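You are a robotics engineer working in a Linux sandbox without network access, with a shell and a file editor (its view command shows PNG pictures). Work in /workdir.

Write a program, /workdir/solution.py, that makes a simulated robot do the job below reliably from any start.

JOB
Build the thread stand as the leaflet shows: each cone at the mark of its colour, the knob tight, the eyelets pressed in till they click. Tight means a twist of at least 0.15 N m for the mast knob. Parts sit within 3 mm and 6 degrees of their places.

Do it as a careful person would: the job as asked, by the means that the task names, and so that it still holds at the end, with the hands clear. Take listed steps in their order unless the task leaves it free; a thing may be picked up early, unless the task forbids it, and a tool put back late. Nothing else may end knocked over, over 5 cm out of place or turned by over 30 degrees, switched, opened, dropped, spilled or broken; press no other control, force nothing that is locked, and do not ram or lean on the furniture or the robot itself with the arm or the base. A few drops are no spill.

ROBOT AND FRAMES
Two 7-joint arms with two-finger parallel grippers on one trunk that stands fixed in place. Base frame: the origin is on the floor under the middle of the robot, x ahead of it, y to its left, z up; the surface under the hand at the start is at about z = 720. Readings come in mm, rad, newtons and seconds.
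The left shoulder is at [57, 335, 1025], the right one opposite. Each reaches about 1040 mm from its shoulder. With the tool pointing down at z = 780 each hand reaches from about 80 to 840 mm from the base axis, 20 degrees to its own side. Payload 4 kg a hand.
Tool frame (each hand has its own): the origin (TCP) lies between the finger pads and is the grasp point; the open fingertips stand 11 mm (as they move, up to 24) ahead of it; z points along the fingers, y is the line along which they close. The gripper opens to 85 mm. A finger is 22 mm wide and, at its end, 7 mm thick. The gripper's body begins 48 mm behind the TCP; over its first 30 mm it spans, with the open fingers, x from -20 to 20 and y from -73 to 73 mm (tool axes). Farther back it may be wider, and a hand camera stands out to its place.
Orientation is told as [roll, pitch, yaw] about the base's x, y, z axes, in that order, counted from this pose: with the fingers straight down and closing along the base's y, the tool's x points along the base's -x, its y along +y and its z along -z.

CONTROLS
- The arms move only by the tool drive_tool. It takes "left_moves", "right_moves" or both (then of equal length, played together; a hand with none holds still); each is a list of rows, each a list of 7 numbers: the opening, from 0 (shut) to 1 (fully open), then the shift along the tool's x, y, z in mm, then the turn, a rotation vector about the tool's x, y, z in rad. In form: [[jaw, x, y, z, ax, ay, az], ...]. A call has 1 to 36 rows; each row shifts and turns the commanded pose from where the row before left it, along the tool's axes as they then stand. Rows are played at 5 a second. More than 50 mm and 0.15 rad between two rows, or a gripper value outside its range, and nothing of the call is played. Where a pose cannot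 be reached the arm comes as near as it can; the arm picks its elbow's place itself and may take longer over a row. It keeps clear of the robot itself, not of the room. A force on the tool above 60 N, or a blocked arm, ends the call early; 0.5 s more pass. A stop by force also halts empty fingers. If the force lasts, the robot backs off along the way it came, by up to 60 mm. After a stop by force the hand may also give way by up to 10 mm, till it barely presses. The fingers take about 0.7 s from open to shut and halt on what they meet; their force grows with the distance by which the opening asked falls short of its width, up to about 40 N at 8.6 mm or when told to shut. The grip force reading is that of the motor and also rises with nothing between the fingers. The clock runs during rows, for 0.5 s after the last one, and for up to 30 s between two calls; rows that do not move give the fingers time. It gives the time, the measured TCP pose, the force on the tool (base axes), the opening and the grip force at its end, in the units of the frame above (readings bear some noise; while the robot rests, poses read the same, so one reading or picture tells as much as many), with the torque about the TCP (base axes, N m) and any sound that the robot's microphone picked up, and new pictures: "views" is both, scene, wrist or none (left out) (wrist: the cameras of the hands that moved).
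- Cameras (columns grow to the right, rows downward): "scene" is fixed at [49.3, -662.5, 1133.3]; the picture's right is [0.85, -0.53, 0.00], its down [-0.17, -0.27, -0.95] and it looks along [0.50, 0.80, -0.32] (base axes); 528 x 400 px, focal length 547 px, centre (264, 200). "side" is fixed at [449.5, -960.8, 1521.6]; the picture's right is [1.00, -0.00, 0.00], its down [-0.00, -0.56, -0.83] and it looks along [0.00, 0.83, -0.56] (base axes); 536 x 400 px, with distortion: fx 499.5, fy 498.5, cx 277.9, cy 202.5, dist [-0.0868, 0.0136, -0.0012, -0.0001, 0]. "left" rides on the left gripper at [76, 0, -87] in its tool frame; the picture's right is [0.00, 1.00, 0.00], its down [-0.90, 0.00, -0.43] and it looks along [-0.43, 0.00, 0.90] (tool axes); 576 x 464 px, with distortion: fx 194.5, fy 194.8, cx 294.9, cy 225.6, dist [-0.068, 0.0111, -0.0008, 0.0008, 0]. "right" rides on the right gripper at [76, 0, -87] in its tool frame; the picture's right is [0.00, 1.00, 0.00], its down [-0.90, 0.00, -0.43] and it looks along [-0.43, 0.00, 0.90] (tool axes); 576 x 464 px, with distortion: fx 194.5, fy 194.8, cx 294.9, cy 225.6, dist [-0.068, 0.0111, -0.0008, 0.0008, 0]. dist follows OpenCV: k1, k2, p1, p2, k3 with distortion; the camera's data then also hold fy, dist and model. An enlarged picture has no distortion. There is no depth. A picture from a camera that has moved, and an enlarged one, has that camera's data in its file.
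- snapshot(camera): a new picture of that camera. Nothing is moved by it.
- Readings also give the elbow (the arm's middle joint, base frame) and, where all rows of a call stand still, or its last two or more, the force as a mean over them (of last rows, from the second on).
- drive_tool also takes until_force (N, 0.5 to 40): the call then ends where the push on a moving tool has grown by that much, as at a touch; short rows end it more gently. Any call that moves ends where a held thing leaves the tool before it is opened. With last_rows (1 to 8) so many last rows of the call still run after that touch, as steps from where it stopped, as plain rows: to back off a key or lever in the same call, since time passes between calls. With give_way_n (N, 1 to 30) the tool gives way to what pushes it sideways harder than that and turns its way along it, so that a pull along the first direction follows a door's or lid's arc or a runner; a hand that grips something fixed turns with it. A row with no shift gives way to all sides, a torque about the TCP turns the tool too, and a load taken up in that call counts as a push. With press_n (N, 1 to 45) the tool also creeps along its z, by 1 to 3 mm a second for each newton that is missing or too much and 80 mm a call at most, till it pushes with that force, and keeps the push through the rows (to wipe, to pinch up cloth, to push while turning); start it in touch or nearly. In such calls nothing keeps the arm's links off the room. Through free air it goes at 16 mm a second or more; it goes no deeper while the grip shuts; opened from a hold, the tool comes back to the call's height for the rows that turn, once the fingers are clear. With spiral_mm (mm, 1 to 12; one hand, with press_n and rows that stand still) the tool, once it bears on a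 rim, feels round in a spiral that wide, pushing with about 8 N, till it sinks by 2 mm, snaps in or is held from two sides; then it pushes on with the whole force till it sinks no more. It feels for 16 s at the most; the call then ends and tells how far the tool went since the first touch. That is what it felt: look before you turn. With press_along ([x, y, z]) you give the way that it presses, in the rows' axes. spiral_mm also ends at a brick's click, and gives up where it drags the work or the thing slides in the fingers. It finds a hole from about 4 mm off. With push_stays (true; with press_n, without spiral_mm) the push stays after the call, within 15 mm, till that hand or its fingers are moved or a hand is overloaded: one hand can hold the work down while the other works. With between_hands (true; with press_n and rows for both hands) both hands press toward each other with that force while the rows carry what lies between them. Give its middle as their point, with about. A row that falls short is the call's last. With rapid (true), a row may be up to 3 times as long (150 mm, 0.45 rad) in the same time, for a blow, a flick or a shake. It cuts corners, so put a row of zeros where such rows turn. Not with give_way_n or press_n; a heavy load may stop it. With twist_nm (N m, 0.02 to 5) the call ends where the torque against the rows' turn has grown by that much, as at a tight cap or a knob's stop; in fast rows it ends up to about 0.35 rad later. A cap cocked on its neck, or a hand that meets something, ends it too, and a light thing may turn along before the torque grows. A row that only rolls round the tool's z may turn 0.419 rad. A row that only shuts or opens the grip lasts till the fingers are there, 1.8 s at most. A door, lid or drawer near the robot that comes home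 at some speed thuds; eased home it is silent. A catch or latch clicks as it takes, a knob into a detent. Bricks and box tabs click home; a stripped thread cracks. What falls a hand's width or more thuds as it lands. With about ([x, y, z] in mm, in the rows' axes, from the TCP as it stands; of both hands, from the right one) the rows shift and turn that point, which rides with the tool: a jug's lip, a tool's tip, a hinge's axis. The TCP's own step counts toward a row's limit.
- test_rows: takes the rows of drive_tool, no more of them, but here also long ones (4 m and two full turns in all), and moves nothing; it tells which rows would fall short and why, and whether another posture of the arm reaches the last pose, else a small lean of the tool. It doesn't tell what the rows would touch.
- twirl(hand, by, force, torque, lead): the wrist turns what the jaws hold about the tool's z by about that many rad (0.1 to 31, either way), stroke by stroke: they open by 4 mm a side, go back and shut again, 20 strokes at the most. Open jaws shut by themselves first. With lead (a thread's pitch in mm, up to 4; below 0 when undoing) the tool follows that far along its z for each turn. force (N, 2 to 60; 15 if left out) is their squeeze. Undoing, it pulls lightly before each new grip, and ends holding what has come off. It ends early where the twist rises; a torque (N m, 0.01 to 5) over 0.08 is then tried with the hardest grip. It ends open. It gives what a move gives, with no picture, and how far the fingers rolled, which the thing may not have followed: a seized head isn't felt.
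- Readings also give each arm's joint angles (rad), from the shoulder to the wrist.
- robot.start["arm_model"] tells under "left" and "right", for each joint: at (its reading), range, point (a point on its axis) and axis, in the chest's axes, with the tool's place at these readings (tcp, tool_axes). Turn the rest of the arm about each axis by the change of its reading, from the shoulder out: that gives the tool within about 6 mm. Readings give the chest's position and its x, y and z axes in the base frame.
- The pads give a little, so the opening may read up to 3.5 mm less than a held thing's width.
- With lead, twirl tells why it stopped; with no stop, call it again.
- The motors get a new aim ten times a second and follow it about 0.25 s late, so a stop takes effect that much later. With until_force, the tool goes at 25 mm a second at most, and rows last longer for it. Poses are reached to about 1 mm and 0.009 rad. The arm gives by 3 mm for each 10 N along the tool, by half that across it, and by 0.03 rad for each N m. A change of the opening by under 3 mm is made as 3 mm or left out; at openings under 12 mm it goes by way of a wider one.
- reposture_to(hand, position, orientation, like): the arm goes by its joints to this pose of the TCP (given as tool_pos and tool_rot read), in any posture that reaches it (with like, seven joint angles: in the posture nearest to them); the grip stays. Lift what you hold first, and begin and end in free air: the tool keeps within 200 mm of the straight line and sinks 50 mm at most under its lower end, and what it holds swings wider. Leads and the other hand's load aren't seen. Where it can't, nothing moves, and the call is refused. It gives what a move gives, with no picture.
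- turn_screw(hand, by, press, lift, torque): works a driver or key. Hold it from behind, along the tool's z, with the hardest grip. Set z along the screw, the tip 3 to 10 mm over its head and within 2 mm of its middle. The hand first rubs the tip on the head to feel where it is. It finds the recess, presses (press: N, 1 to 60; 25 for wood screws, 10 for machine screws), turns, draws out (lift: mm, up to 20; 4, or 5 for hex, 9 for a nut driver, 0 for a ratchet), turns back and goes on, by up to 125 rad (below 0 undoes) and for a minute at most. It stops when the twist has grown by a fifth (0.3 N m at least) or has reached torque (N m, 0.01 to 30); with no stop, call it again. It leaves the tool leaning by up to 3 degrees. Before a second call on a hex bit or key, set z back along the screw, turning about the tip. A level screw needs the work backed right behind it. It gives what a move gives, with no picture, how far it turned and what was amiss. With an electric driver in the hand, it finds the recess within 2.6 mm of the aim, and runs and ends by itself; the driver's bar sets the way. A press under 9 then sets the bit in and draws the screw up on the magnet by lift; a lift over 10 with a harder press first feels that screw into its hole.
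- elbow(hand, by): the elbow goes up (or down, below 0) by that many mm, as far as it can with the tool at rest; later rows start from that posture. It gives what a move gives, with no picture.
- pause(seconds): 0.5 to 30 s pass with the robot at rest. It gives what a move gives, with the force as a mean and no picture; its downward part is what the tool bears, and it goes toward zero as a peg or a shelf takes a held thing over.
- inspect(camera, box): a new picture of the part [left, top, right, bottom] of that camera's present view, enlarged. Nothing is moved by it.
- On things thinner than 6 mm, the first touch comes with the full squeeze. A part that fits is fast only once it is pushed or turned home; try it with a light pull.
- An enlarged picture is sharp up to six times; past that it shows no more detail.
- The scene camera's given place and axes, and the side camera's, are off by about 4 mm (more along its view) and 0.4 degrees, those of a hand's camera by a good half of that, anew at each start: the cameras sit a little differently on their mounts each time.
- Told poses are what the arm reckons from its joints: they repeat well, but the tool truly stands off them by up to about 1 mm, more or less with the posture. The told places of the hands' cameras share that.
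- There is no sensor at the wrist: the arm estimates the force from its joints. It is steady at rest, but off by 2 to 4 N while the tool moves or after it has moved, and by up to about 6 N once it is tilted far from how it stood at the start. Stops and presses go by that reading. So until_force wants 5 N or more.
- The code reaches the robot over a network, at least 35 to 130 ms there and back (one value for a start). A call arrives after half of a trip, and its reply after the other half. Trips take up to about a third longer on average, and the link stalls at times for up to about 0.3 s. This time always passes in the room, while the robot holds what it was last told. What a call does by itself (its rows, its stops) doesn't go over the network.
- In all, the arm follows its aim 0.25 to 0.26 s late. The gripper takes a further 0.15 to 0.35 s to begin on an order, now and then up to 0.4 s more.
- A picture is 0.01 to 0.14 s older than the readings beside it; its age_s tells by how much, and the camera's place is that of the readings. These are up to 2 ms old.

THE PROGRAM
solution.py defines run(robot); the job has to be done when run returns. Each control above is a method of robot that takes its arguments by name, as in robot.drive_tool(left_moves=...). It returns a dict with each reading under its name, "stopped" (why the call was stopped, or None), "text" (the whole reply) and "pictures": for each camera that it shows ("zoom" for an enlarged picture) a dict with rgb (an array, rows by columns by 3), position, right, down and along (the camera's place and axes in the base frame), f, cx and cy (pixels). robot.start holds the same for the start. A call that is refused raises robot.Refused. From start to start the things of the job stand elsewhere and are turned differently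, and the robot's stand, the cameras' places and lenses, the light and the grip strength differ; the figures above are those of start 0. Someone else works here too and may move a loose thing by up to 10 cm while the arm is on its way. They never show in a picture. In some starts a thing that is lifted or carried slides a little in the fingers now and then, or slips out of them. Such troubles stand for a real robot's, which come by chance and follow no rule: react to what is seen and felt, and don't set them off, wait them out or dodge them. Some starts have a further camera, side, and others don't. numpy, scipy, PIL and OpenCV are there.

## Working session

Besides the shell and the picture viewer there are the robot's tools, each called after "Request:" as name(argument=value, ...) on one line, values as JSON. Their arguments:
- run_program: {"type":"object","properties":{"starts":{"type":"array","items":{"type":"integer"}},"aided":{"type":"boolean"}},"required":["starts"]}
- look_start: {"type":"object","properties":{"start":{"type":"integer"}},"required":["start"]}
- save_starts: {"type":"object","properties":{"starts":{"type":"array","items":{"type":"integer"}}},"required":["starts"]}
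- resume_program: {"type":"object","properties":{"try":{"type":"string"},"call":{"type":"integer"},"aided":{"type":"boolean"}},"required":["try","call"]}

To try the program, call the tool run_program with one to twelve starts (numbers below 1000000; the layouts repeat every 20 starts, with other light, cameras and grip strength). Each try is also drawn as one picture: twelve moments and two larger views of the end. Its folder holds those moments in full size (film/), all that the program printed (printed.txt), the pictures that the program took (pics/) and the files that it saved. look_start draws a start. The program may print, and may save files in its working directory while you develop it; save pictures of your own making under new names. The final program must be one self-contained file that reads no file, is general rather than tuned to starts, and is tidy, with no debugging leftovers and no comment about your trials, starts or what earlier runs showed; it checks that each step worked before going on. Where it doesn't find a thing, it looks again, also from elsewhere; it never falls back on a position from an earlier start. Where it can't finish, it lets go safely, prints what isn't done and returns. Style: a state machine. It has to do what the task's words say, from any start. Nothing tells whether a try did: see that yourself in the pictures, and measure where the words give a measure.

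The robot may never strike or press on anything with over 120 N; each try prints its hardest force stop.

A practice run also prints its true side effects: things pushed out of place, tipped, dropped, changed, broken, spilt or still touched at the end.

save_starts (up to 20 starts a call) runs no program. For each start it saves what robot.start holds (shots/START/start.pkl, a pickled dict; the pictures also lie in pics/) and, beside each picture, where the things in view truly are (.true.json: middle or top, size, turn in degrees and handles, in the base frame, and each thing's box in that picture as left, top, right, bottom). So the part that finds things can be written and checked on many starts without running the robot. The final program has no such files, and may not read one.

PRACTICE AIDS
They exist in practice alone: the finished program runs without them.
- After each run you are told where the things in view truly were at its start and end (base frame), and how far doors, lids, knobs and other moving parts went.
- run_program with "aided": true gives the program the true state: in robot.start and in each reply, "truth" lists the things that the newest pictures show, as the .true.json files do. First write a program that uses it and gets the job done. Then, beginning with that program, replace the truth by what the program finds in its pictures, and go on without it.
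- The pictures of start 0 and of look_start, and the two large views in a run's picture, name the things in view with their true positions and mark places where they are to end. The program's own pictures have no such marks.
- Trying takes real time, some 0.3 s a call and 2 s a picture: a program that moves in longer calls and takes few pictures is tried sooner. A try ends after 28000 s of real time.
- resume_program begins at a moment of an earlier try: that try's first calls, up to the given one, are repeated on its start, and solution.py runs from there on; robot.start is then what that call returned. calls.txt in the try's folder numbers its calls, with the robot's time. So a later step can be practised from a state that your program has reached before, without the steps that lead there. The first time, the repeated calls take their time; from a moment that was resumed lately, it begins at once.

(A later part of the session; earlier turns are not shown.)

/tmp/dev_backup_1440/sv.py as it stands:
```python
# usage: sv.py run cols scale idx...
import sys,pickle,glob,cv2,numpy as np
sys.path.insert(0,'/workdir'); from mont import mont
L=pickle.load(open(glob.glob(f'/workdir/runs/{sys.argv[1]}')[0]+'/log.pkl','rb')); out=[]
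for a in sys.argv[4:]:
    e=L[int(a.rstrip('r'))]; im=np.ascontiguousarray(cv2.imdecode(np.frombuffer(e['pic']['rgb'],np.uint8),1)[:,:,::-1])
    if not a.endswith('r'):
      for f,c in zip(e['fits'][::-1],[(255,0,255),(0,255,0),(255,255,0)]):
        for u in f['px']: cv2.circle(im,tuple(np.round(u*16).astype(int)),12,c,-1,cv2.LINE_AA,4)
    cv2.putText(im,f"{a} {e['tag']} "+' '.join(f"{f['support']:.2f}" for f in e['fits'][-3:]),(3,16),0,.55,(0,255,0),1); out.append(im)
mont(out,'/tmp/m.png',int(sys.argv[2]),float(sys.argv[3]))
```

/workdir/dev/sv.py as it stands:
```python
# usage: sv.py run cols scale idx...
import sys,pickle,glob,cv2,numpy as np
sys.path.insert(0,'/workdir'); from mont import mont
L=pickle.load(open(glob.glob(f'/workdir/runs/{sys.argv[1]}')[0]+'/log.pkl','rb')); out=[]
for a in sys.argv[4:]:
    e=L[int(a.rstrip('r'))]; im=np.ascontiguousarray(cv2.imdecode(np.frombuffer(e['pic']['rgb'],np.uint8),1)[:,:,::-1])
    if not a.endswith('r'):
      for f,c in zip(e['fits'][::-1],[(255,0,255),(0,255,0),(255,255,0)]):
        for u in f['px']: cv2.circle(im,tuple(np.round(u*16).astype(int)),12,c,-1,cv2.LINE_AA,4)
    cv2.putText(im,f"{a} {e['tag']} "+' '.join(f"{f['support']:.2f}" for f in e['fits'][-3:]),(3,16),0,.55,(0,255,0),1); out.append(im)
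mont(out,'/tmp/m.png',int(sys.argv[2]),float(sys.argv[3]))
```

```bash
cd /workdir; awk -v a=182 -v b=215 '{n=substr($1,2)+0} n>=a&&n<=b' runs/020_start45/log.txt | cut -c1-200 | head -70; cat dev/off.py dev/t9.py
```

```text
[182 302s] TROUBLE Dropped test drop
[182 302s] recover:lower mast 
[186 312s] choose:lower mast local [ 485.88 -106.85  720.02] yaw -177.1 tilt 0.3
[186 312s] search:lower mast 
[195 322s]   spot lower mast ['0.46@[ 612. -249.  720.]t0', '0.42@[ 323. -243.  720.]t0', '0.37@[607. -95. 720.]t0']
[195 322s]   spot lower mast ['0.52@[367.  75. 726.]t90', '0.33@[326.  66. 726.]t90', '0.32@[275. -41. 726.]t90']
[195 322s]   spot lower mast ['0.39@[539. -46. 734.]t0', '0.37@[449.  -1. 734.]t0', '0.36@[458. -45. 734.]t0']
[195 322s]   spot lower mast ['0.66@[448.  73. 740.]t90', '0.40@[455.  72. 740.]t90', '0.30@[439.  39. 740.]t90']
[195 322s]   spot lower mast ['0.53@[599. -40. 752.]t0', '0.43@[ 486. -108.  752.]t0', '0.42@[ 619. -177.  752.]t0']
[195 322s]   spot lower mast ['0.39@[ 496. -109.  758.]t90', '0.39@[410. -89. 758.]t90', '0.34@[445.   5. 758.]t90']
[204 335s]   fit v[45, 46, 47] sup 0.69 n 289 moved [ 0.68 -0.88  0.  ] [0.  0.  7.8]
[204 335s]   fit v[45, 46, 47] sup 0.71 n 289 moved [ 0.67 -0.88  0.  ] [ 0.   0.  -3.3]
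[204 335s]   fit v[45, 46, 47] sup 0.70 n 289 moved [0.67 1.27 0.  ] [ 0.   0.  10.8]
[204 335s]   fit v[45, 46, 47] sup 0.66 n 273 moved [ 0.63 -0.76  0.  ] [  0.    0.  -13.9]
[204 335s]   fit v[45, 46, 47] sup 0.35 n 274 moved [ 0.27 -0.8   0.  ] [0.  0.  3.3]
[204 335s]   fit v[45, 46, 47] sup 0.75 n 274 moved [ 0.67 -1.53 -0.28] [-0.5 -0.  -0.1]
[204 335s]   fit v[45, 46, 47] sup 0.73 n 289 moved [ 0.16 -0.03  0.18] [ 0.  -0.1 -1.8]
[204 335s]   fit v[45, 46, 47] sup 0.72 n 294 moved [ 0.71  0.65 -0.13] [-0.4  0.  11.3]
[204 335s]   fit v[45, 46, 47] sup 0.74 n 289 moved [ 0.03 -0.06 -0.05] [-0.1 -0.   0.3]
[204 335s]   fit v[45, 46, 47] sup 0.73 n 274 moved [ 0.65 -1.46 -0.22] [ -0.4  -0.  -14.3]
[204 335s]   fit v[45, 46, 47] sup 0.74 n 282 moved [ 0.17 -0.1   0.11] [-0.  -0.1 -2.5]
[204 335s]   fit v[45, 46, 47] sup 0.46 n 273 moved [-0.3  -2.58 -0.35] [-0.7  0.5 14.2]
[204 335s]   fit v[45, 46, 47] sup 0.73 n 294 moved [0.99 1.23 0.19] [ 0.5 -0.3 12. ]
[214 352s]   fit v[48, 49, 50] sup 0.30 n 436 moved [-0.99  3.    0.  ] [-0.   0.  -0.5]
[214 352s]   fit v[48, 49, 50] sup 0.00 n 0 moved [0. 0. 0.] [0. 0. 0.]
[214 352s]   fit v[48, 49, 50] sup 0.00 n 0 moved [0. 0. 0.] [0. 0. 0.]
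[214 352s]   fit v[48, 49, 50] sup 0.00 n 0 moved [0. 0. 0.] [0. 0. 0.]
[214 352s]   fit v[48, 49, 50] sup 0.42 n 37 moved [3.11 1.13 0.  ] [-0.  -0.  -1.2]
[214 352s]   fit v[48, 49, 50] sup 0.00 n 0 moved [0. 0. 0.] [0. 0. 0.]
[214 352s]   fit v[48, 49, 50] sup 0.00 n 0 moved [0. 0. 0.] [0. 0. 0.]
[214 352s]   fit v[48, 49, 50] sup 0.53 n 228 moved [ 10.62   5.24 -27.56] [-15.3   3.8  -6.1]
[214 352s]   fit v[48, 49, 50] sup 0.53 n 228 moved [ 0.    0.02 -0.21] [-0.2  0.4 -0. ]
[214 352s]   fit v[48, 49, 50] sup 0.26 n 401 moved [ 0.48  2.02 -2.92] [-2.   0.7  0. ]
[214 352s]   fit v[48, 49, 50] sup 0.30 n 390 moved [-1.06 -0.32  0.81] [1.4 1.8 2.1]
[214 352s]   fit v[48, 49, 50] sup 0.26 n 308 moved [  3.22   1.89 -22.48] [-10.7  -6.3  -1.8]
[214 352s]   fit v[48, 49, 50] sup 0.27 n 314 moved [ 0.02 -0.42 -4.78] [-3.   1.9 -0.1]
# offline helpers: views and scenes from a run's log
import sys,pickle,glob,time
sys.path.insert(0,'/workdir'); from mont import mont
exec(''.join(open(f'/workdir/dev/{f}.py').read() for f in 'p1_geom p2_pieces p2_models p3_vision p4_hand p5_chart p6_scene p7_plan p8_job'.split()))
np.set_printoptions(suppress=True,linewidth=200,precision=2)
@functools.lru_cache
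def load(run):
    d=glob.glob(f'/workdir/runs/{run}')[0]
    return pickle.load(open(d+'/log.pkl','rb')),pickle.load(open(d+'/saved.pkl','rb'))
def getview(run,i):
    e=load(run)[0][i]; p=dict(e['pic']); p['rgb']=cv2.imdecode(np.frombuffer(p['rgb'],np.uint8),1)
    lens=Lens(Pose(*e['mount'])); lens.error=Pose(*e['err']); v=View(p,lens); v.hand_solids=solids_of(hand_shape(round(e['width']))[0],v.tool); v.index=i; return v
def getscene(run,call):
    S=load(run)[1][call]; sc=Scene(); K={k.name:k for k in [PAD,HOLDER,*CONES.values(),LOWER_MAST,COUPLER,UPPER_MAST,KNOB,EYELET,RACK,LEAFLET]}
    K['base']=base_kind(S['colours']); K['guide arm']=guide_arm_kind(S['colours'])
    for n,p,h in S['things']: sc.add(K[n],Pose(*p))
    for t,(n,p,h) in zip(sc.things,S['things']): t.host=None if h is None else sc.things[h]
    sc.base,sc.rack,sc.room=sc.things[S['base']],sc.things[S['rack']],Thing(ROOM,Pose(*S['room']))
    return sc,S,K
PAL=dict(metal=(90,90,90),grey=(140,140,140),dark=(60,0,60),white=(255,255,255),red=(0,0,255),yellow=(0,255,255),blue=(255,0,0),green=(0,255,0),wood=(40,80,120))
def maskpic(v):
    im=np.zeros(v.rgb.shape,np.uint8)
    for c,m in sorted(zip(COLOURS,colour_masks(v)),key=lambda e:e[0]!='wood'): im[m>0.5]=PAL[c]
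    return im
def bgr(v): return np.ascontiguousarray(v.rgb.astype(np.uint8)[:,:,::-1])
# identify on logged searches
exec(open('off.py').read())
import re
for run in sys.argv[1:]:
    L,S=load(run); txt=open(glob.glob(f'/workdir/runs/{run}')[0]+'/log.txt').read().split('\n'); seen=set()
    for k,l in enumerate(txt):
        m=re.match(r'\[(\d+) .*fit v\[(\d+), (\d+), (\d+)\]',l)
        if not m or m.group(2) in seen: continue
        seen.add(m.group(2)); idx=[int(g) for g in m.groups()[1:]]; e=L[idx[0]]
        if not e['tag'].startswith('search'): continue
        call=max(c for c in S if c<=int(m.group(1)) and S[c]['state']=='search'); sc,s,K=getscene(run,call); th=sc.things[s['missing']]
        if idx[0]-min(i for i,x in enumerate(L) if x['call']>call)>4: continue
        guess=Pose(*e['fits'][0]['start']); t=time.time()
        pose,sup=sc.identify([getview(run,i) for i in idx],th,guess)
        key={'lower mast':'lower mast','threaded mast':'threaded mast'}.get(th.kind.name,th.kind.name.split()[0] if th.kind.name.endswith('cone') else th.kind.name.split()[-1])
        T=[x for x in txt[:k] if 'TRUE' in x and key in x]
        print(run[4:],call,idx[0],th.kind.name,f"{sup:.2f} old {max(f['support'] for f in e['fits']):.2f}",pose(th.kind.middle).round(),f"t{np.degrees(pose.tilt):.0f} {time.time()-t:.0f}s |",T and T[-1].split('TRUE')[1][-62:-14],flush=True)
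```

```bash
cd /workdir; awk -v a=68 -v b=100 '{n=substr($1,2)+0} n>=a&&n<=b' runs/020_start68/log.txt | cut -c1-200 | head -60; echo; awk -v a=1305 -v b=1357 '{n=substr($1,2)+0} n>=a&&n<=b' runs/020_start45/log.txt | cut -c1-220 | grep -v spot | head -60
```

```text
[68 128s]   DROP yellow cone [692.33 389.51 800.86] yaw 62.1 tilt 30.8
[69 128s]   TRUE yellow thread cone [686.0, 363.0, 780.0] tilt 31 yaw -85.0 [717.0, 844.0]
[70 129s]   TRUE yellow thread cone [674.0, 313.0, 742.0] tilt 95 yaw 3.0 [704.0, 780.0]
[70 132s] TROUBLE Dropped test drop
[70 132s] recover:yellow cone 
[74 140s] choose:yellow cone local [692.33 389.51 731.96] yaw 62.1 tilt 30.8
[74 140s] search:yellow cone 
[83 150s]   spot yellow cone ['0.87@[686. 364. 747.]t95']
[92 165s]   fit v[20, 21, 22] sup 0.73 n 534 moved [0.19 0.01 0.  ] [ 0. -0. -0.]
[92 165s]   fit v[20, 21, 22] sup 0.72 n 534 moved [ 3.65 -0.72  0.  ] [ 0.   0.  -3.7]
[92 165s]   fit v[20, 21, 22] sup 0.72 n 534 moved [-3.53  1.75  0.  ] [0.  0.  6.2]
[92 165s]   fit v[20, 21, 22] sup 0.24 n 498 moved [ 1.84 -2.04  0.  ] [ 0.  -0.   1.7]
[92 165s]   fit v[20, 21, 22] sup 0.30 n 495 moved [-4.03  0.1   0.  ] [ 0. -0. -4.]
[92 165s]   cpu 12
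[92 165s] choose:yellow cone local [686.33 364.05 746.77] yaw 76.3 tilt 95.3
[92 165s] approach:yellow cone left [671.58 303.63 750.45] yaw -103.7 tilt 170.3 -> [660.21 332.67 750.45] yaw -120.0 tilt 170.3
[97 181s]   fit v[23] sup 0.36 n 183 moved [-0.38  0.82  0.  ] [ 0.  -0.   0.1]
[97 181s]   fit v[23] sup 0.36 n 183 moved [-0.38  0.82  0.  ] [ 0.  -0.   0.1]
[97 181s] TROUBLE Trouble the yellow cone is not where it was
[97 181s] recover:yellow cone 

[1305 2151s]   DROP red cone [660.03 374.12 790.61] yaw -56.5 tilt 39.3
[1306 2151s]   TRUE red thread cone [634.0, 399.0, 780.0] tilt 33 yaw 134.0 [719.0, 841.0]
[1307 2152s]   TRUE red thread cone [623.0, 449.0, 742.0] tilt 95 yaw -137.0 [700.0, 785.0]
[1307 2154s] TROUBLE Dropped test drop
[1307 2154s] recover:red cone 
[1312 2171s] choose:red cone local [660.03 374.12 735.37] yaw -56.5 tilt 39.3
[1312 2171s] search:red cone 
[1330 2194s]   fit v[368, 369, 370] sup 0.67 n 506 moved [0.04 0.08 0.  ] [0. 0. 0.]
[1330 2194s]   fit v[368, 369, 370] sup 0.67 n 506 moved [-3.34 -2.54  0.  ] [-0.  -0.  -4.4]
[1330 2194s]   fit v[368, 369, 370] sup 0.68 n 506 moved [4.47 2.91 0.  ] [ 0.  -0.   5.5]
[1330 2194s]   fit v[368, 369, 370] sup 0.16 n 517 moved [1.02 0.65 0.  ] [-0.   0.  -0.3]
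[1330 2194s]   fit v[368, 369, 370] sup 0.27 n 541 moved [0.84 1.23 0.  ] [-0.  -0.  -2.5]
[1330 2194s]   fit v[368, 369, 370] sup 0.71 n 508 moved [-3.48 -2.82  1.11] [ 2.  -3.6 -4.2]
[1330 2194s]   fit v[368, 369, 370] sup 0.71 n 508 moved [-0.04 -0.04  0.21] [ 2.9 -4.3  0.5]
[1330 2194s]   fit v[368, 369, 370] sup 0.70 n 508 moved [ 10.    -0.09 -23.12] [ 8.6 13.4  3.9]
[1330 2194s]   fit v[368, 369, 370] sup 0.71 n 508 moved [-0.14 -0.08  0.63] [ 5.7 -8.4  1. ]
[1330 2194s]   fit v[368, 369, 370] sup 0.71 n 507 moved [4.39 2.7  1.  ] [-1.9  1.9  5.2]
[1330 2194s]   fit v[368, 369, 370] sup 0.70 n 508 moved [-0.08 -0.07  0.34] [ 2.4 -3.5  0.4]
[1330 2194s]   fit v[368, 369, 370] sup 0.63 n 506 moved [ 2.71 -4.81  1.21] [-11.8  -8.6  -4.2]
[1330 2194s]   fit v[368, 369, 370] sup 0.72 n 507 moved [ 0.24 -0.43  0.41] [-5.4  5.8 -1.1]
[1339 2210s]   fit v[371, 372, 373] sup 0.11 n 520 moved [ 0.85 -0.64  0.  ] [ 0.  -0.   0.8]
[1339 2210s]   fit v[371, 372, 373] sup 0.13 n 569 moved [1.2  0.55 0.  ] [-0.  -0.  -0.6]
[1339 2210s]   fit v[371, 372, 373] sup 0.13 n 550 moved [-0.16 -1.03  0.  ] [0. 0. 0.]
[1339 2210s]   fit v[371, 372, 373] sup 0.11 n 569 moved [-0.04  0.61  0.  ] [-0.   0.   0.6]
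[1339 2210s]   fit v[371, 372, 373] sup 0.11 n 562 moved [ 1.81 -0.47  0.  ] [-0.  -0.  -0.6]
[1339 2210s]   fit v[371, 372, 373] sup 0.12 n 529 moved [-0.72 -1.16  3.59] [ 0.6  1.8 -0.3]
[1339 2210s]   fit v[371, 372, 373] sup 0.12 n 529 moved [-0.99 -1.63  3.25] [1.4 0.4 0.5]
[1339 2210s]   fit v[371, 372, 373] sup 0.11 n 524 moved [-1.11 -3.63  8.86] [ 5.3 -2.  -0.9]
[1339 2210s]   fit v[371, 372, 373] sup 0.12 n 526 moved [ 0.13 -1.74  4.24] [2.3 0.9 0.2]
[1339 2210s]   fit v[371, 372, 373] sup 0.14 n 565 moved [1.34 0.66 1.43] [ 1.4 -1.3 -1.8]
[1339 2210s]   fit v[371, 372, 373] sup 0.15 n 565 moved [ 0.89 -0.66  0.09] [-0.1 -0.7 -1.7]
[1339 2210s]   fit v[371, 372, 373] sup 0.14 n 529 moved [-2.72  0.46  1.06] [1.5 0.1 1.3]
[1339 2210s]   fit v[371, 372, 373] sup 0.13 n 528 moved [-0.11  0.17 -0.19] [-0.  -0.9 -0.7]
[1348 2226s]   fit v[374, 375, 376] sup 0.06 n 519 moved [-2.07 -0.35  0.  ] [0. 0. 0.]
[1348 2226s]   fit v[374, 375, 376] sup 0.12 n 516 moved [-0.07 -0.31  0.  ] [0. 0. 0.]
[1348 2226s]   fit v[374, 375, 376] sup 0.10 n 501 moved [-0.2   0.07  0.  ] [0.  0.  0.3]
[1348 2226s]   fit v[374, 375, 376] sup 0.08 n 501 moved [ 0.5  -1.21  0.  ] [-0.   0.   0.4]
[1348 2226s]   fit v[374, 375, 376] sup 0.09 n 626 moved [ 1.18 -0.47  0.  ] [0. 0. 0.]
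[1348 2226s]   fit v[374, 375, 376] sup 0.19 n 523 moved [ 2.13 -0.27  3.48] [-1.6  1.5  2.1]
[1348 2226s]   fit v[374, 375, 376] sup 0.21 n 520 moved [ 0.64  0.29 -0.14] [-0.9  1.2  0.9]
[1348 2226s]   fit v[374, 375, 376] sup 0.16 n 527 moved [-0.39 -0.92  3.27] [ 0.6 -0.7  0.3]
[1348 2226s]   fit v[374, 375, 376] sup 0.16 n 527 moved [-0.37  0.02 -0.05] [ 0.4  0.4 -0.2]
[1348 2226s]   fit v[374, 375, 376] sup 0.15 n 515 moved [-0.51 -0.72 -2.25] [-0.2 -0.4  1.3]
[1348 2226s]   fit v[374, 375, 376] sup 0.15 n 515 moved [ 0.07 -0.08 -0.11] [0.1 0.  0.4]
[1348 2226s]   fit v[374, 375, 376] sup 0.17 n 532 moved [ 1.61 -2.    4.58] [-0.6  0.4  0.4]
[1348 2226s]   fit v[374, 375, 376] sup 0.18 n 534 moved [-0.   -0.7   2.39] [-1.3 -0.5 -1.3]
[1348 2226s]   cpu 29
[1348 2226s] choose:red cone local [654.86 404.9  746.77] yaw -54.5 tilt 95.3
[1348 2226s] approach:red cone left [614.47 461.44 748.79] yaw -54.5 tilt 144.7 -> [264.82 352.26 789.  ] yaw -60.0 tilt 120.0
[1353 2246s]   fit v[377] sup 0.61 n 244 moved [0.07 0.4  0.  ] [ 0. -0. -0.]
[1353 2246s]   fit v[377] sup 0.61 n 244 moved [0.07 0.4  0.  ] [ 0. -0. -0.]
[1354 2246s]   fit v[378] sup 0.80 n 75 moved [-1.1  -1.07  0.  ] [0. 0. 0.]
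[1354 2246s] grip:red cone 
[1355 2246s]   STOP stopped in row 13 (left hand): the force on the tool changed by as much as was asked; the commanded pose now l F [1.5, -0.2, -0.2] at [615.4, 460.8, 769.6]
[1355 2250s] TROUBLE Trouble the hand met something over the red cone
[1355 2250s] recover:red cone 
```

```bash
cd /workdir/dev; python3 sv.py 020_start68 2 1 20 21 22 23; cp /tmp/m.png /tmp/m1.png; python3 sv.py 020_start45 2 1 368 370 377 378; cp /tmp/m.png /tmp/m2.png; cat p3_vision.py
```

```text
# ---------------------------------------------------------------- pictures and model fits

LENS_SPREAD = np.array([2.0, 2.0, 2.0, 0.004, 0.004, 0.004])


class Lens:
    """A hand camera's told mount in the tool's axes, and how far its true pose is off that."""

    def __init__(self, mount):
        self.mount = mount
        self.error = Pose()


class View:
    """A picture from a hand's camera, with the camera's pose when it was taken."""

    def __init__(self, picture, lens):
        self.rgb = np.asarray(picture["rgb"], np.float32)
        axes = np.array([picture["right"], picture["down"], picture["along"]], float).T
        self.told = Pose(picture["position"], Rotation.from_matrix(axes).as_matrix())
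        self.lens = lens
        self.f = np.array([picture["f"], picture.get("fy", picture["f"])], float)
        self.centre = np.array([picture["cx"], picture["cy"]], float)
        self.dist = picture.get("dist")
        self.size = np.array(self.rgb.shape[1::-1])
        self.hand_solids = []
        self._smooth = {}

    @property
    def camera(self):
        return self.told @ self.lens.error

    @property
    def tool(self):
        return self.told @ self.lens.mount.inverse()

    def project(self, points, camera=None):
        camera = camera or self.camera
        local = (np.asarray(points, float) - camera.p) @ camera.R
        flat = np.clip(local[..., :2] / np.maximum(local[..., 2:], 1.0), -4, 4)
        if self.dist is not None:
            k1, k2, p1, p2 = self.dist[:4]
            x, y = flat[..., 0], flat[..., 1]
            r2 = x * x + y * y
            gain = 1 + k1 * r2 + k2 * r2 * r2
            flat = np.stack([x * gain + 2 * p1 * x * y + p2 * (r2 + 2 * x * x),
                             y * gain + 2 * p2 * x * y + p1 * (r2 + 2 * y * y)], -1)
        return flat * self.f + self.centre - 0.5

    def scale(self, point):
        """Pixels per mm at a point."""
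        camera = self.camera
        return self.f[0] / max((point - camera.p) @ camera.R[:, 2], 20.0)

    def inside(self, pixels, margin=3):
        return np.all((pixels >= margin) & (pixels < self.size - 1 - margin), axis=-1)

    def read(self, pixels, blur=0.0):
        """The colours at a two-dimensional array of pixel places."""
        blur = round(blur * 2) / 2
        if blur not in self._smooth:
            self._smooth[blur] = cv2.GaussianBlur(self.rgb, (0, 0), blur) if blur else self.rgb
        return cv2.remap(self._smooth[blur], pixels.astype(np.float32), None, cv2.INTER_LINEAR,
                         borderMode=cv2.BORDER_REPLICATE)

    def shows(self, points, solids=()):
        """Which points are in the picture, and behind neither the hand nor the solids."""
        eye = self.camera.p
        shown = self.inside(self.project(points))
        if shown.any():
            low, high = np.minimum(points.min(0), eye), np.maximum(points.max(0), eye)
            for solid in [*self.hand_solids, *solids]:
                if np.all(solid.low < high + 2) and np.all(solid.high > low - 2):
                    shown[shown] = ~solid.hides(eye, points[shown])
        return shown


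class Edges:
    """Points along a model's outline as one view shows it, with their outward normals."""

    def __init__(self, view, model, pose, solids=()):
        self.view = view
        eye = pose.inverse()(view.camera.p)
        pieces = [p for p in model if p.solid or p.facing @ (eye - p.corners[0]) > 0]
        flat = [view.project(pose(p.corners)).astype(np.float32) for p in pieces]
        rings = [cv2.convexHull(f, clockwise=False, returnPoints=False)[:, 0] for f in flat]
        rows = [(np.zeros((0, 3)), np.zeros((0, 2)), np.zeros((0, 3)), np.zeros(0))]
        for piece, pixels, ring in zip(pieces, flat, rings):
            if not piece.weight or len(ring) < 3:
                continue
            following = np.roll(ring, -1)
            sides = (pixels[following] - pixels[ring]).astype(float)
            length = np.linalg.norm(sides, axis=1) + 1e-9
            ends = np.cumsum(length)
            count = int(np.clip(ends[-1] / 4, 16, 140))
            along = (np.arange(count) + 0.5) * ends[-1] / count
            k = np.minimum(np.searchsorted(ends, along), len(ring) - 1)
            share = ((along - ends[k] + length[k]) / length[k])[:, None]
            points = piece.corners[ring[k]] * (1 - share) + piece.corners[following[k]] * share
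            normals = sides[k][:, ::-1] * [1, -1] / length[k][:, None]
            outside = view.project(pose(points)) + normals * 0.7
            keep = np.ones(count, bool)
            for cover, corners, outline in zip(pieces, flat, rings):
                if cover is not piece and cover.solid and cover.layer >= piece.layer:
                    keep &= ~within(corners[outline], outside)
            rows.append((points[keep], normals[keep], np.tile(SHADES[piece.colour], (keep.sum(), 1)),
                         np.full(keep.sum(), piece.weight)))
        columns = [np.concatenate(column) for column in zip(*rows)]
        shown = view.shows(pose(columns[0]), solids)
        self.points, self.normals, self.shades, self.weights = (column[shown] for column in columns)
        self.share = shown.mean() if len(shown) else 0.0

    def contrast(self, pixels, blur):
        """How clearly the expected edge shows at pixels (points x places x 2), and the colour step."""
        half = self.normals[:, None] * max(0.8, blur)
        inner, outer = self.view.read(pixels - half, blur), self.view.read(pixels + half, blur)
        change = inner - outer
        signed = np.any(self.shades != 0, axis=1)[:, None]
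        step = np.where(signed, np.einsum("ijk,ik->ij", change, self.shades),
                        np.sqrt((change ** 2).mean(-1)))
        return step / ((inner + outer).mean(-1) / 2 + 40), step

    def seek(self, pose, reach):
        """Finds where the picture's edges lie, within reach (pixels) along each normal."""
        start = self.view.project(pose(self.points))
        blur = float(np.clip(reach / 5, 1.0, 3.0))
        offsets = np.linspace(-reach, reach, 2 * int(min(reach * 2, 20)) + 1)
        clear, step = self.contrast(start[:, None] + offsets[:, None] * self.normals[:, None], blur)
        middle = step[:, 1:-1]
        peak = (middle >= step[:, :-2]) & (middle > step[:, 2:])
        merit = np.sqrt(np.maximum(clear[:, 1:-1], 0)) * np.exp(-(offsets[1:-1] / reach) ** 2) * peak
        best = merit.argmax(1) + 1
        row = np.arange(len(best))
        before, top, after = (step[row, best + k] for k in (-1, 0, 1))
        fine = np.clip(0.5 * (after - before) / np.maximum(2 * top - before - after, 1e-6), -1, 1)
        self.found = start + (offsets[best] + fine * (offsets[1] - offsets[0]))[:, None] * self.normals
        self.trust = np.clip((clear[row, best] - 0.01) / 0.05, 0, 1) * peak[row, best - 1]
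        self.reach = np.full(len(best), reach)

    def misfit(self, pose):
        return ((self.view.project(pose(self.points)) - self.found) * self.normals).sum(1)


def within(polygon, pixels):
    """Which pixels lie in a convex polygon, as cv2.convexHull orders it."""
    sides = np.roll(polygon, -1, 0) - polygon
    away = pixels[:, None] - polygon
    return np.all(sides[:, 0] * away[..., 1] - sides[:, 1] * away[..., 0] >= 0, axis=1)


def slide_to_match(views, model, pose, radius, solids=(), axes=np.eye(3)[:2]):
    """The best match of the outline when it is slid along two axes: score and pose."""
    sets = [e for e in (Edges(v, model, pose, solids) for v in views) if len(e.points) >= 10]
    if not sets:
        return 0.0, pose
    scales = [e.view.scale(pose(e.points.mean(0))) for e in sets]
    step = max(radius / 14, 1.0 / max(scales))
    line = np.arange(-np.ceil(radius / step), np.ceil(radius / step) + 1) * step
    shifts = np.stack(np.meshgrid(line, line), -1).reshape(-1, 2) @ axes
    score = 0.0
    for edges, scale in zip(sets, scales):
        pixels = edges.view.project(pose(edges.points)[:, None] + shifts)
        clear = edges.contrast(pixels, float(np.clip(step * scale * 0.7, 1, 4)))[0]
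        score = score + edges.weights @ (np.tanh(clear / 0.12) * edges.view.inside(pixels))
    return float(score.max() / sum(e.weights.sum() for e in sets)), pose.moved(shifts[score.argmax()])


def leeway(shifts, turns, axes=np.eye(3), lever=np.zeros(3)):
    """The ways in which a pose may be off: shifts along and turns about axes (columns).

    lever leads from the point that it turns about to its origin.
    """
    rows = [np.r_[axis * size, 0, 0, 0] for axis, size in zip(axes.T, shifts) if size]
    rows += [np.r_[np.cross(axis, lever), axis] * size for axis, size in zip(axes.T, turns) if size]
    return np.array(rows)


def fit(views, model, pose, ways, reach=3.0, solids=(), lens=None):
    """Fits a model's pose, and the error of a lens if one is given, to the edges in the views.

    Gives the pose and the share of the visible outline that the pictures bear out.
    """
    first, first_error = pose, lens and lens.error
    amount = np.zeros(len(ways) + (6 if lens else 0))

    def take(values):
        if lens:
            lens.error = first_error.nudged(values[-6:] * LENS_SPREAD)
        return first.nudged(values[:len(ways)] @ ways)

    def misfit(values):
        trial = take(values)
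        return np.concatenate([e.misfit(trial) for e in sets])

    for span in np.geomspace(max(reach, 0.8), 0.8, 4).tolist() + [0.8]:
        sets = [e for e in (Edges(v, model, pose, solids) for v in views) if len(e.points) >= 8]
        if not sets:
            return first, 0.0
        for edges in sets:
            edges.seek(pose, max(span * edges.view.scale(pose(edges.points.mean(0))), 2.5))
        limit, trust, weight = (np.concatenate(c) for c in zip(*[(e.reach, e.trust, e.weights) for e in sets]))
        miss = misfit(amount)
        slope = np.array([(misfit(amount + d) - miss) / 0.01 for d in np.eye(len(amount)) * 0.01]).T
        for _ in range(4):
            share = 0.25 * weight * trust / (1 + (miss / (0.25 * limit)) ** 2) / np.maximum(limit / 4, 1) ** 2
            normal = slope.T @ (slope * share[:, None]) + np.eye(len(amount))
            change = -np.linalg.solve(normal, slope.T @ (share * miss) + amount)
            amount, miss = amount + change, miss + slope @ change
        pose = take(amount)
    return pose, float(weight @ (trust * (np.abs(miss) < 0.5 * limit)) / weight.sum())
```

View /tmp/m1.png

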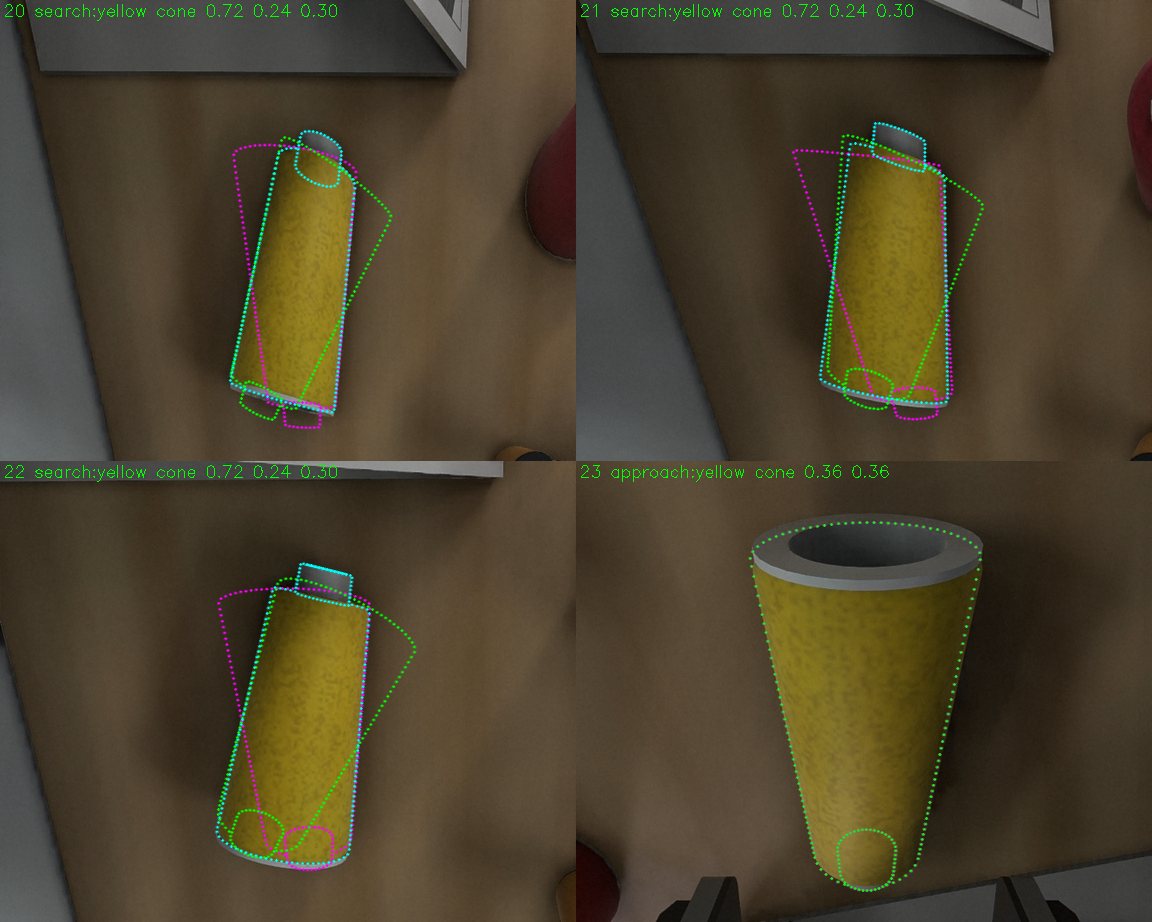

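View /tmp/m2.png

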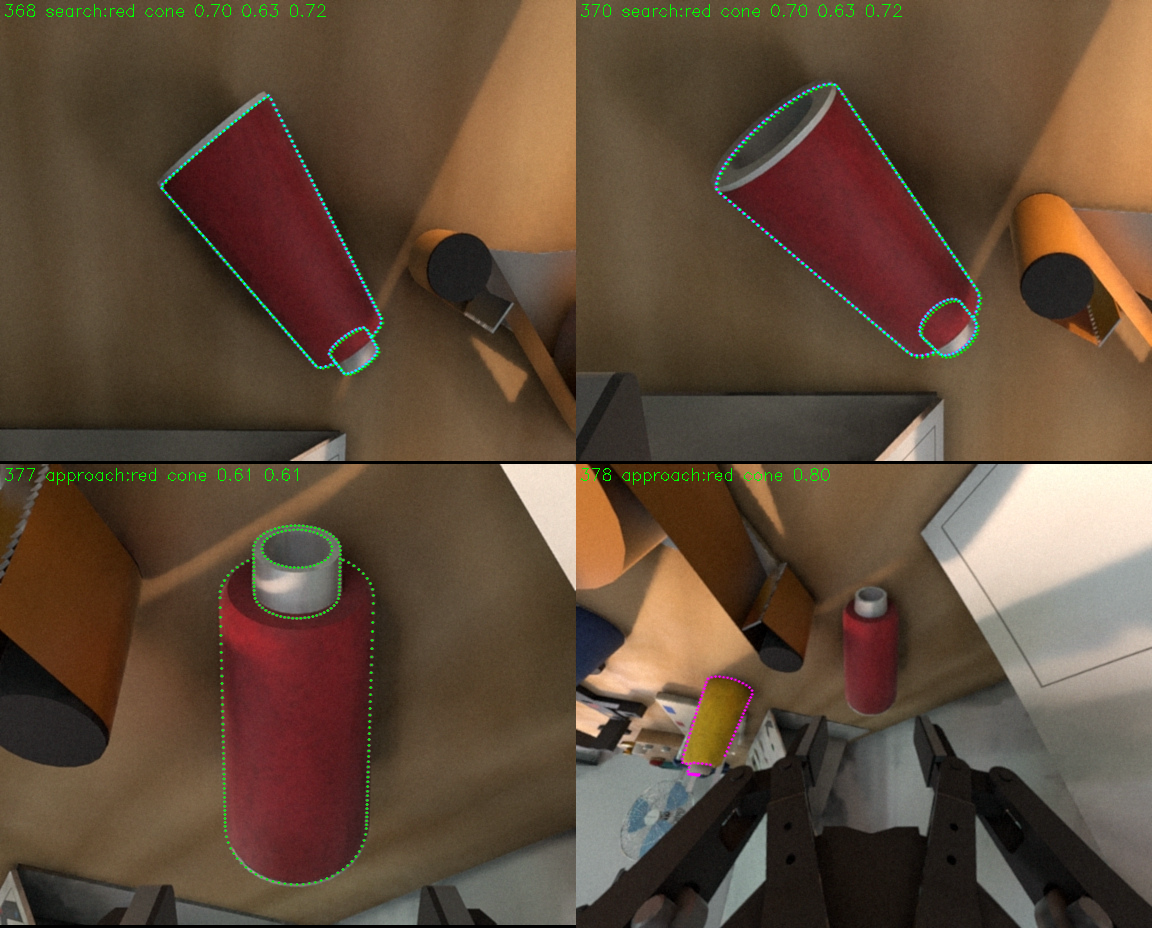

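```bash
cd /workdir; awk -v a=684 -v b=860 '{n=substr($1,2)+0} n>=a&&n<=b' runs/020_start114/log.txt | grep -vE "spot|fit v\[[0-9]+, " | cut -c1-200 | head -70; echo;  awk -v a=987 -v b=1150 '{n=substr($1,2)+0} n>=a&&n<=b' runs/020_start21/log.txt | grep -E "TRUE|approach|choose|TROUBLE" | cut -c1-200
```

```text
[684 1125s] TROUBLE Dropped test drop
[684 1125s] recover:red cone 
[685 1125s]   TRUE red thread cone [467.0, 352.0, 825.0] tilt 19 yaw -131.0 [765.0, 886.0]
[686 1126s]   TRUE blue thread cone [460.0, 214.0, 774.0] tilt 0 yaw -94.0 [720.0, 828.0]
[686 1126s]   TRUE red thread cone [511.0, 294.0, 742.0] tilt 95 yaw 179.0 [700.0, 784.0]
[688 1133s] choose:red cone local [480.7  389.77 732.79] yaw 32.3 tilt 32.8
[688 1133s] search:red cone 
[724 1189s]   cpu 30
[724 1189s] choose:red cone local [518.39 347.89 746.77] yaw 82.1 tilt 95.3
[724 1189s] approach:red cone left [509.84 286.29 750.45] yaw 82.1 tilt 170.3 -> [357.56 165.2  750.45] yaw 60.0 tilt 170.3
[728 1204s]   fit v[157] sup 0.66 n 178 moved [-0.56 -0.42  0.  ] [-0.  -0.   0.1]
[728 1204s]   fit v[157] sup 0.65 n 178 moved [-0.56  0.44  0.  ] [-0.  -0.   0.1]
[729 1204s]   fit v[158] sup 0.07 n 144 moved [-0.03 -0.23  0.  ] [0. 0. 0.]
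[729 1204s] choose:red cone local [517.83 347.48 746.77] yaw -97.8 tilt 95.3
[729 1204s] search:red cone 
[747 1227s]   cpu 13
[747 1227s] choose:red cone local [517.83 347.48 746.77] yaw -97.8 tilt 95.3
[747 1227s] approach:red cone left [509.07 283.33 750.55] yaw -97.8 tilt 174.7 -> [550.44 322.99 750.55] yaw -60.0 tilt 174.7
[751 1246s]   fit v[165] sup 0.41 n 183 moved [ 0.16 -0.13  0.  ] [ 0. -0.  0.]
[751 1246s]   fit v[165] sup 0.40 n 183 moved [0.16 0.73 0.  ] [ 0. -0.  0.]
[751 1246s] TROUBLE Trouble the red cone is not where it was
[751 1246s] recover:red cone 
[756 1261s] choose:red cone local [517.83 347.48 746.77] yaw -97.8 tilt 95.3
[756 1261s] search:red cone 
[774 1289s]   cpu 15
[774 1289s] choose:red cone local [518.42 347.94 746.77] yaw 82.0 tilt 95.3
[774 1289s] approach:red cone left [509.43 283.82 750.55] yaw -98.0 tilt 174.7 -> [550.44 322.99 750.55] yaw -60.0 tilt 174.7
[779 1306s]   fit v[172] sup 0.41 n 183 moved [-0.86 -0.8   0.  ] [0.  0.  0.2]
[779 1306s]   fit v[172] sup 0.44 n 183 moved [-0.17  0.96  0.  ] [ 0.  -0.   0.1]
[779 1306s] TROUBLE Trouble the red cone is not where it was
[779 1306s] recover:red cone 
[784 1322s] choose:red cone local [518.42 347.94 746.77] yaw -98.0 tilt 95.3
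[784 1322s] search:red cone 
[802 1350s]   cpu 15
[802 1350s] choose:red cone local [518.45 347.91 746.77] yaw 82.0 tilt 95.3
[802 1350s] approach:red cone left [509.44 283.8  750.55] yaw -98.0 tilt 174.7 -> [550.44 322.99 750.55] yaw -60.0 tilt 174.7
[807 1367s]   fit v[179] sup 0.42 n 182 moved [-0.8 -0.5  0. ] [ 0.  -0.   0.2]
[807 1367s]   fit v[179] sup 0.49 n 183 moved [-0.02  0.75  0.  ] [-0. -0. -0.]
[808 1367s]   fit v[180] sup 1.00 n 55 moved [-0.24 -0.45  0.  ] [0. 0. 0.]
[808 1367s] grip:red cone 
[812 1374s]   settle 2 [-0.2 -0.   0.1]6
[815 1376s]   TRUE red thread cone [511.0, 293.0, 826.0] tilt 95 yaw 179.0 [783.0, 868.0]
[815 1379s] carry:red cone w 42.8 F [-0.6 -0.3 -3.1] hold [64.23  0.    9.41]
[816 1379s]   TRUE red thread cone [541.0, 336.0, 757.0] tilt 96 yaw -142.0 [714.0, 800.0]
[816 1382s] line_up:red cone 
[818 1383s]   fit v[181] sup 0.31 n 189 moved [ 0.23 -0.36  0.63] [1.9 1.1 0. ]
[818 1383s]   fit v[181] sup 0.29 n 187 moved [-0.44 -0.29  0.72] [ 0.  -0.   0.1]
[818 1383s] insert:red cone w 42.8 F [-2.5 -0.2  0.7] hold [63.86  0.01  8.74]
[819 1383s]   TRUE red thread cone [542.0, 336.0, 747.0] tilt 94 yaw -144.0 [705.0, 788.0]
[820 1386s]   settle 1 [ 0.1  0.8 -0.7]3
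[821 1386s]   TRUE red thread cone [542.0, 336.0, 744.0] tilt 98 yaw -139.0 [699.0, 788.0]
[821 1387s] let_go:red cone w 42.8 F [-2.5 -0.4  5.8] hold [63.86  0.01  8.74] inseat [-0.32 -0.51  0.5 ] yaw 0.3 tilt 0.1
[823 1391s] choose:red cone local [517.89 378.35 746.77] yaw -60.0 tilt 95.3
[823 1391s] approach:red cone left [552.63 318.17 748.79] yaw -60.0 tilt 144.7 -> [459.13 342.58 789.  ] yaw -60.0 tilt 120.0
[827 1395s]   fit v[182] sup 0.48 n 183 moved [-2.77 -1.3   0.  ] [ 0.  -0.   1.4]
[827 1395s]   fit v[182] sup 0.60 n 182 moved [-1.78 -0.88  0.  ] [0.  0.  1.8]
[828 1395s]   fit v[183] sup 1.00 n 55 moved [ 0.23 -0.61  0.  ] [0. 0. 0.]
[828 1395s] choose:red cone local [511.82 380.9  746.77] yaw 121.8 tilt 95.3
[828 1395s] approach:red cone left [548.48 321.87 748.79] yaw -58.2 tilt 144.7 -> [459.13 342.58 789.  ] yaw -60.0 tilt 120.0
[832 1400s]   fit v[184] sup 0.59 n 183 moved [0.21 0.1  0.  ] [-0.  0. -0.]
[832 1400s]   fit v[184] sup 0.59 n 183 moved [-0.66  0.09  0.  ] [-0. -0. -0.]
[833 1400s]   fit v[185] sup 0.96 n 55 moved [ 0.58 -0.52  0.  ] [0. 0. 0.]
[833 1400s] grip:red cone 
[837 1407s]   settle 2 [0.3 0.1 0.4]3
[840 1409s]   TRUE red thread cone [540.0, 335.0, 828.0] tilt 97 yaw -140.0 [783.0, 873.0]
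[840 1412s] carry:red cone w 43.2 F [-1.7 -0.1 -2.5] hold [55.61  0.   41.61]
[841 1412s]   TRUE red thread cone [463.0, 337.0, 791.0] tilt 4 yaw 162.0 [734.0, 848.0]
[841 1416s] line_up:red cone 
[843 1417s]   fit v[186] sup 0.32 n 137 moved [-1.76  2.28  1.96] [2.1 1.7 0. ]
[843 1417s]   fit v[186] sup 0.40 n 139 moved [0.26 0.23 2.52] [ 0. -0. -0.]

[987 1736s] TROUBLE Dropped test drop
[991 1744s] choose:eyelet local [ 559.91 -307.03  722.21] yaw -16.5 tilt 33.5
[1009 1765s] choose:eyelet local [ 580.75 -327.81  739.  ] yaw -0.0 tilt 180.0
[1009 1765s] approach:eyelet right [ 580.75 -327.81  744.9 ] yaw -60.0 tilt 180.0 -> [ 366.86 -160.76  744.9 ] yaw -30.0 tilt 180.0
[1021 1785s]   TRUE thread eyelet [581.0, -327.0, 813.0] tilt 178 yaw -173.0 [803.0, 823.0]
[1022 1787s]   TRUE thread eyelet [367.0, -161.0, 744.0] tilt 178 yaw -144.0 [734.0, 754.0]
[1028 1796s]   TRUE thread eyelet [367.0, -160.0, 733.0] tilt 177 yaw -143.0 [723.0, 743.0]
[1030 1798s]   TRUE thread eyelet [367.0, -160.0, 730.0] tilt 177 yaw -143.0 [720.0, 740.0]
[1032 1803s] choose:eyelet local [ 366.99 -160.79  739.  ] yaw -30.0 tilt 180.0
[1032 1803s] approach:eyelet right [ 366.99 -160.79  744.9 ] yaw -15.0 tilt 180.0 -> [406.86  79.24 744.9 ] yaw -0.0 tilt 180.0
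[1044 1820s]   TRUE thread eyelet [367.0, -160.0, 814.0] tilt 179 yaw -143.0 [804.0, 823.0]
[1045 1823s]   TRUE thread eyelet [406.0, 79.0, 744.0] tilt 178 yaw -129.0 [734.0, 754.0]
[1051 1832s]   TRUE thread eyelet [406.0, 80.0, 734.0] tilt 176 yaw -129.0 [724.0, 744.0]
[1053 1834s]   TRUE thread eyelet [406.0, 80.0, 730.0] tilt 176 yaw -129.0 [720.0, 740.0]
[1055 1838s] choose:eyelet local [405.99  79.07 739.  ] yaw -0.0 tilt 180.0
[1055 1838s] approach:eyelet right [405.99  79.07 744.9 ] yaw -0.0 tilt 180.0 -> [406.86  79.24 744.9 ] yaw -0.0 tilt 180.0
[1067 1855s]   TRUE thread eyelet [406.0, 79.0, 813.0] tilt 180 yaw -130.0 [803.0, 822.0]
[1078 1870s] choose:eyelet local [405.69  80.06 739.  ] yaw -0.0 tilt 180.0
[1078 1870s] approach:eyelet right [405.69  80.06 744.9 ] yaw -0.0 tilt 180.0 -> [406.86  79.24 744.9 ] yaw -0.0 tilt 180.0
[1103 1901s] choose:eyelet local [407.47  79.64 739.  ] yaw -0.0 tilt 180.0
[1103 1901s] approach:eyelet right [407.47  79.64 744.9 ] yaw -0.0 tilt 180.0 -> [406.86  79.24 744.9 ] yaw -0.0 tilt 180.0
[1119 1924s]   TRUE thread eyelet [408.0, 81.0, 745.0] tilt 176 yaw -131.0 [735.0, 755.0]
[1126 1933s] choose:eyelet local [405.9   79.51 739.  ] yaw -0.0 tilt 180.0
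[1126 1933s] approach:eyelet right [405.9   79.51 744.9 ] yaw -0.0 tilt 180.0 -> [406.86  79.24 744.9 ] yaw -0.0 tilt 180.0
[1149 1964s] choose:eyelet local [406.    79.73 739.  ] yaw -0.0 tilt 180.0
[1149 1964s] TROUBLE Trouble the eyelet cannot be reached
```

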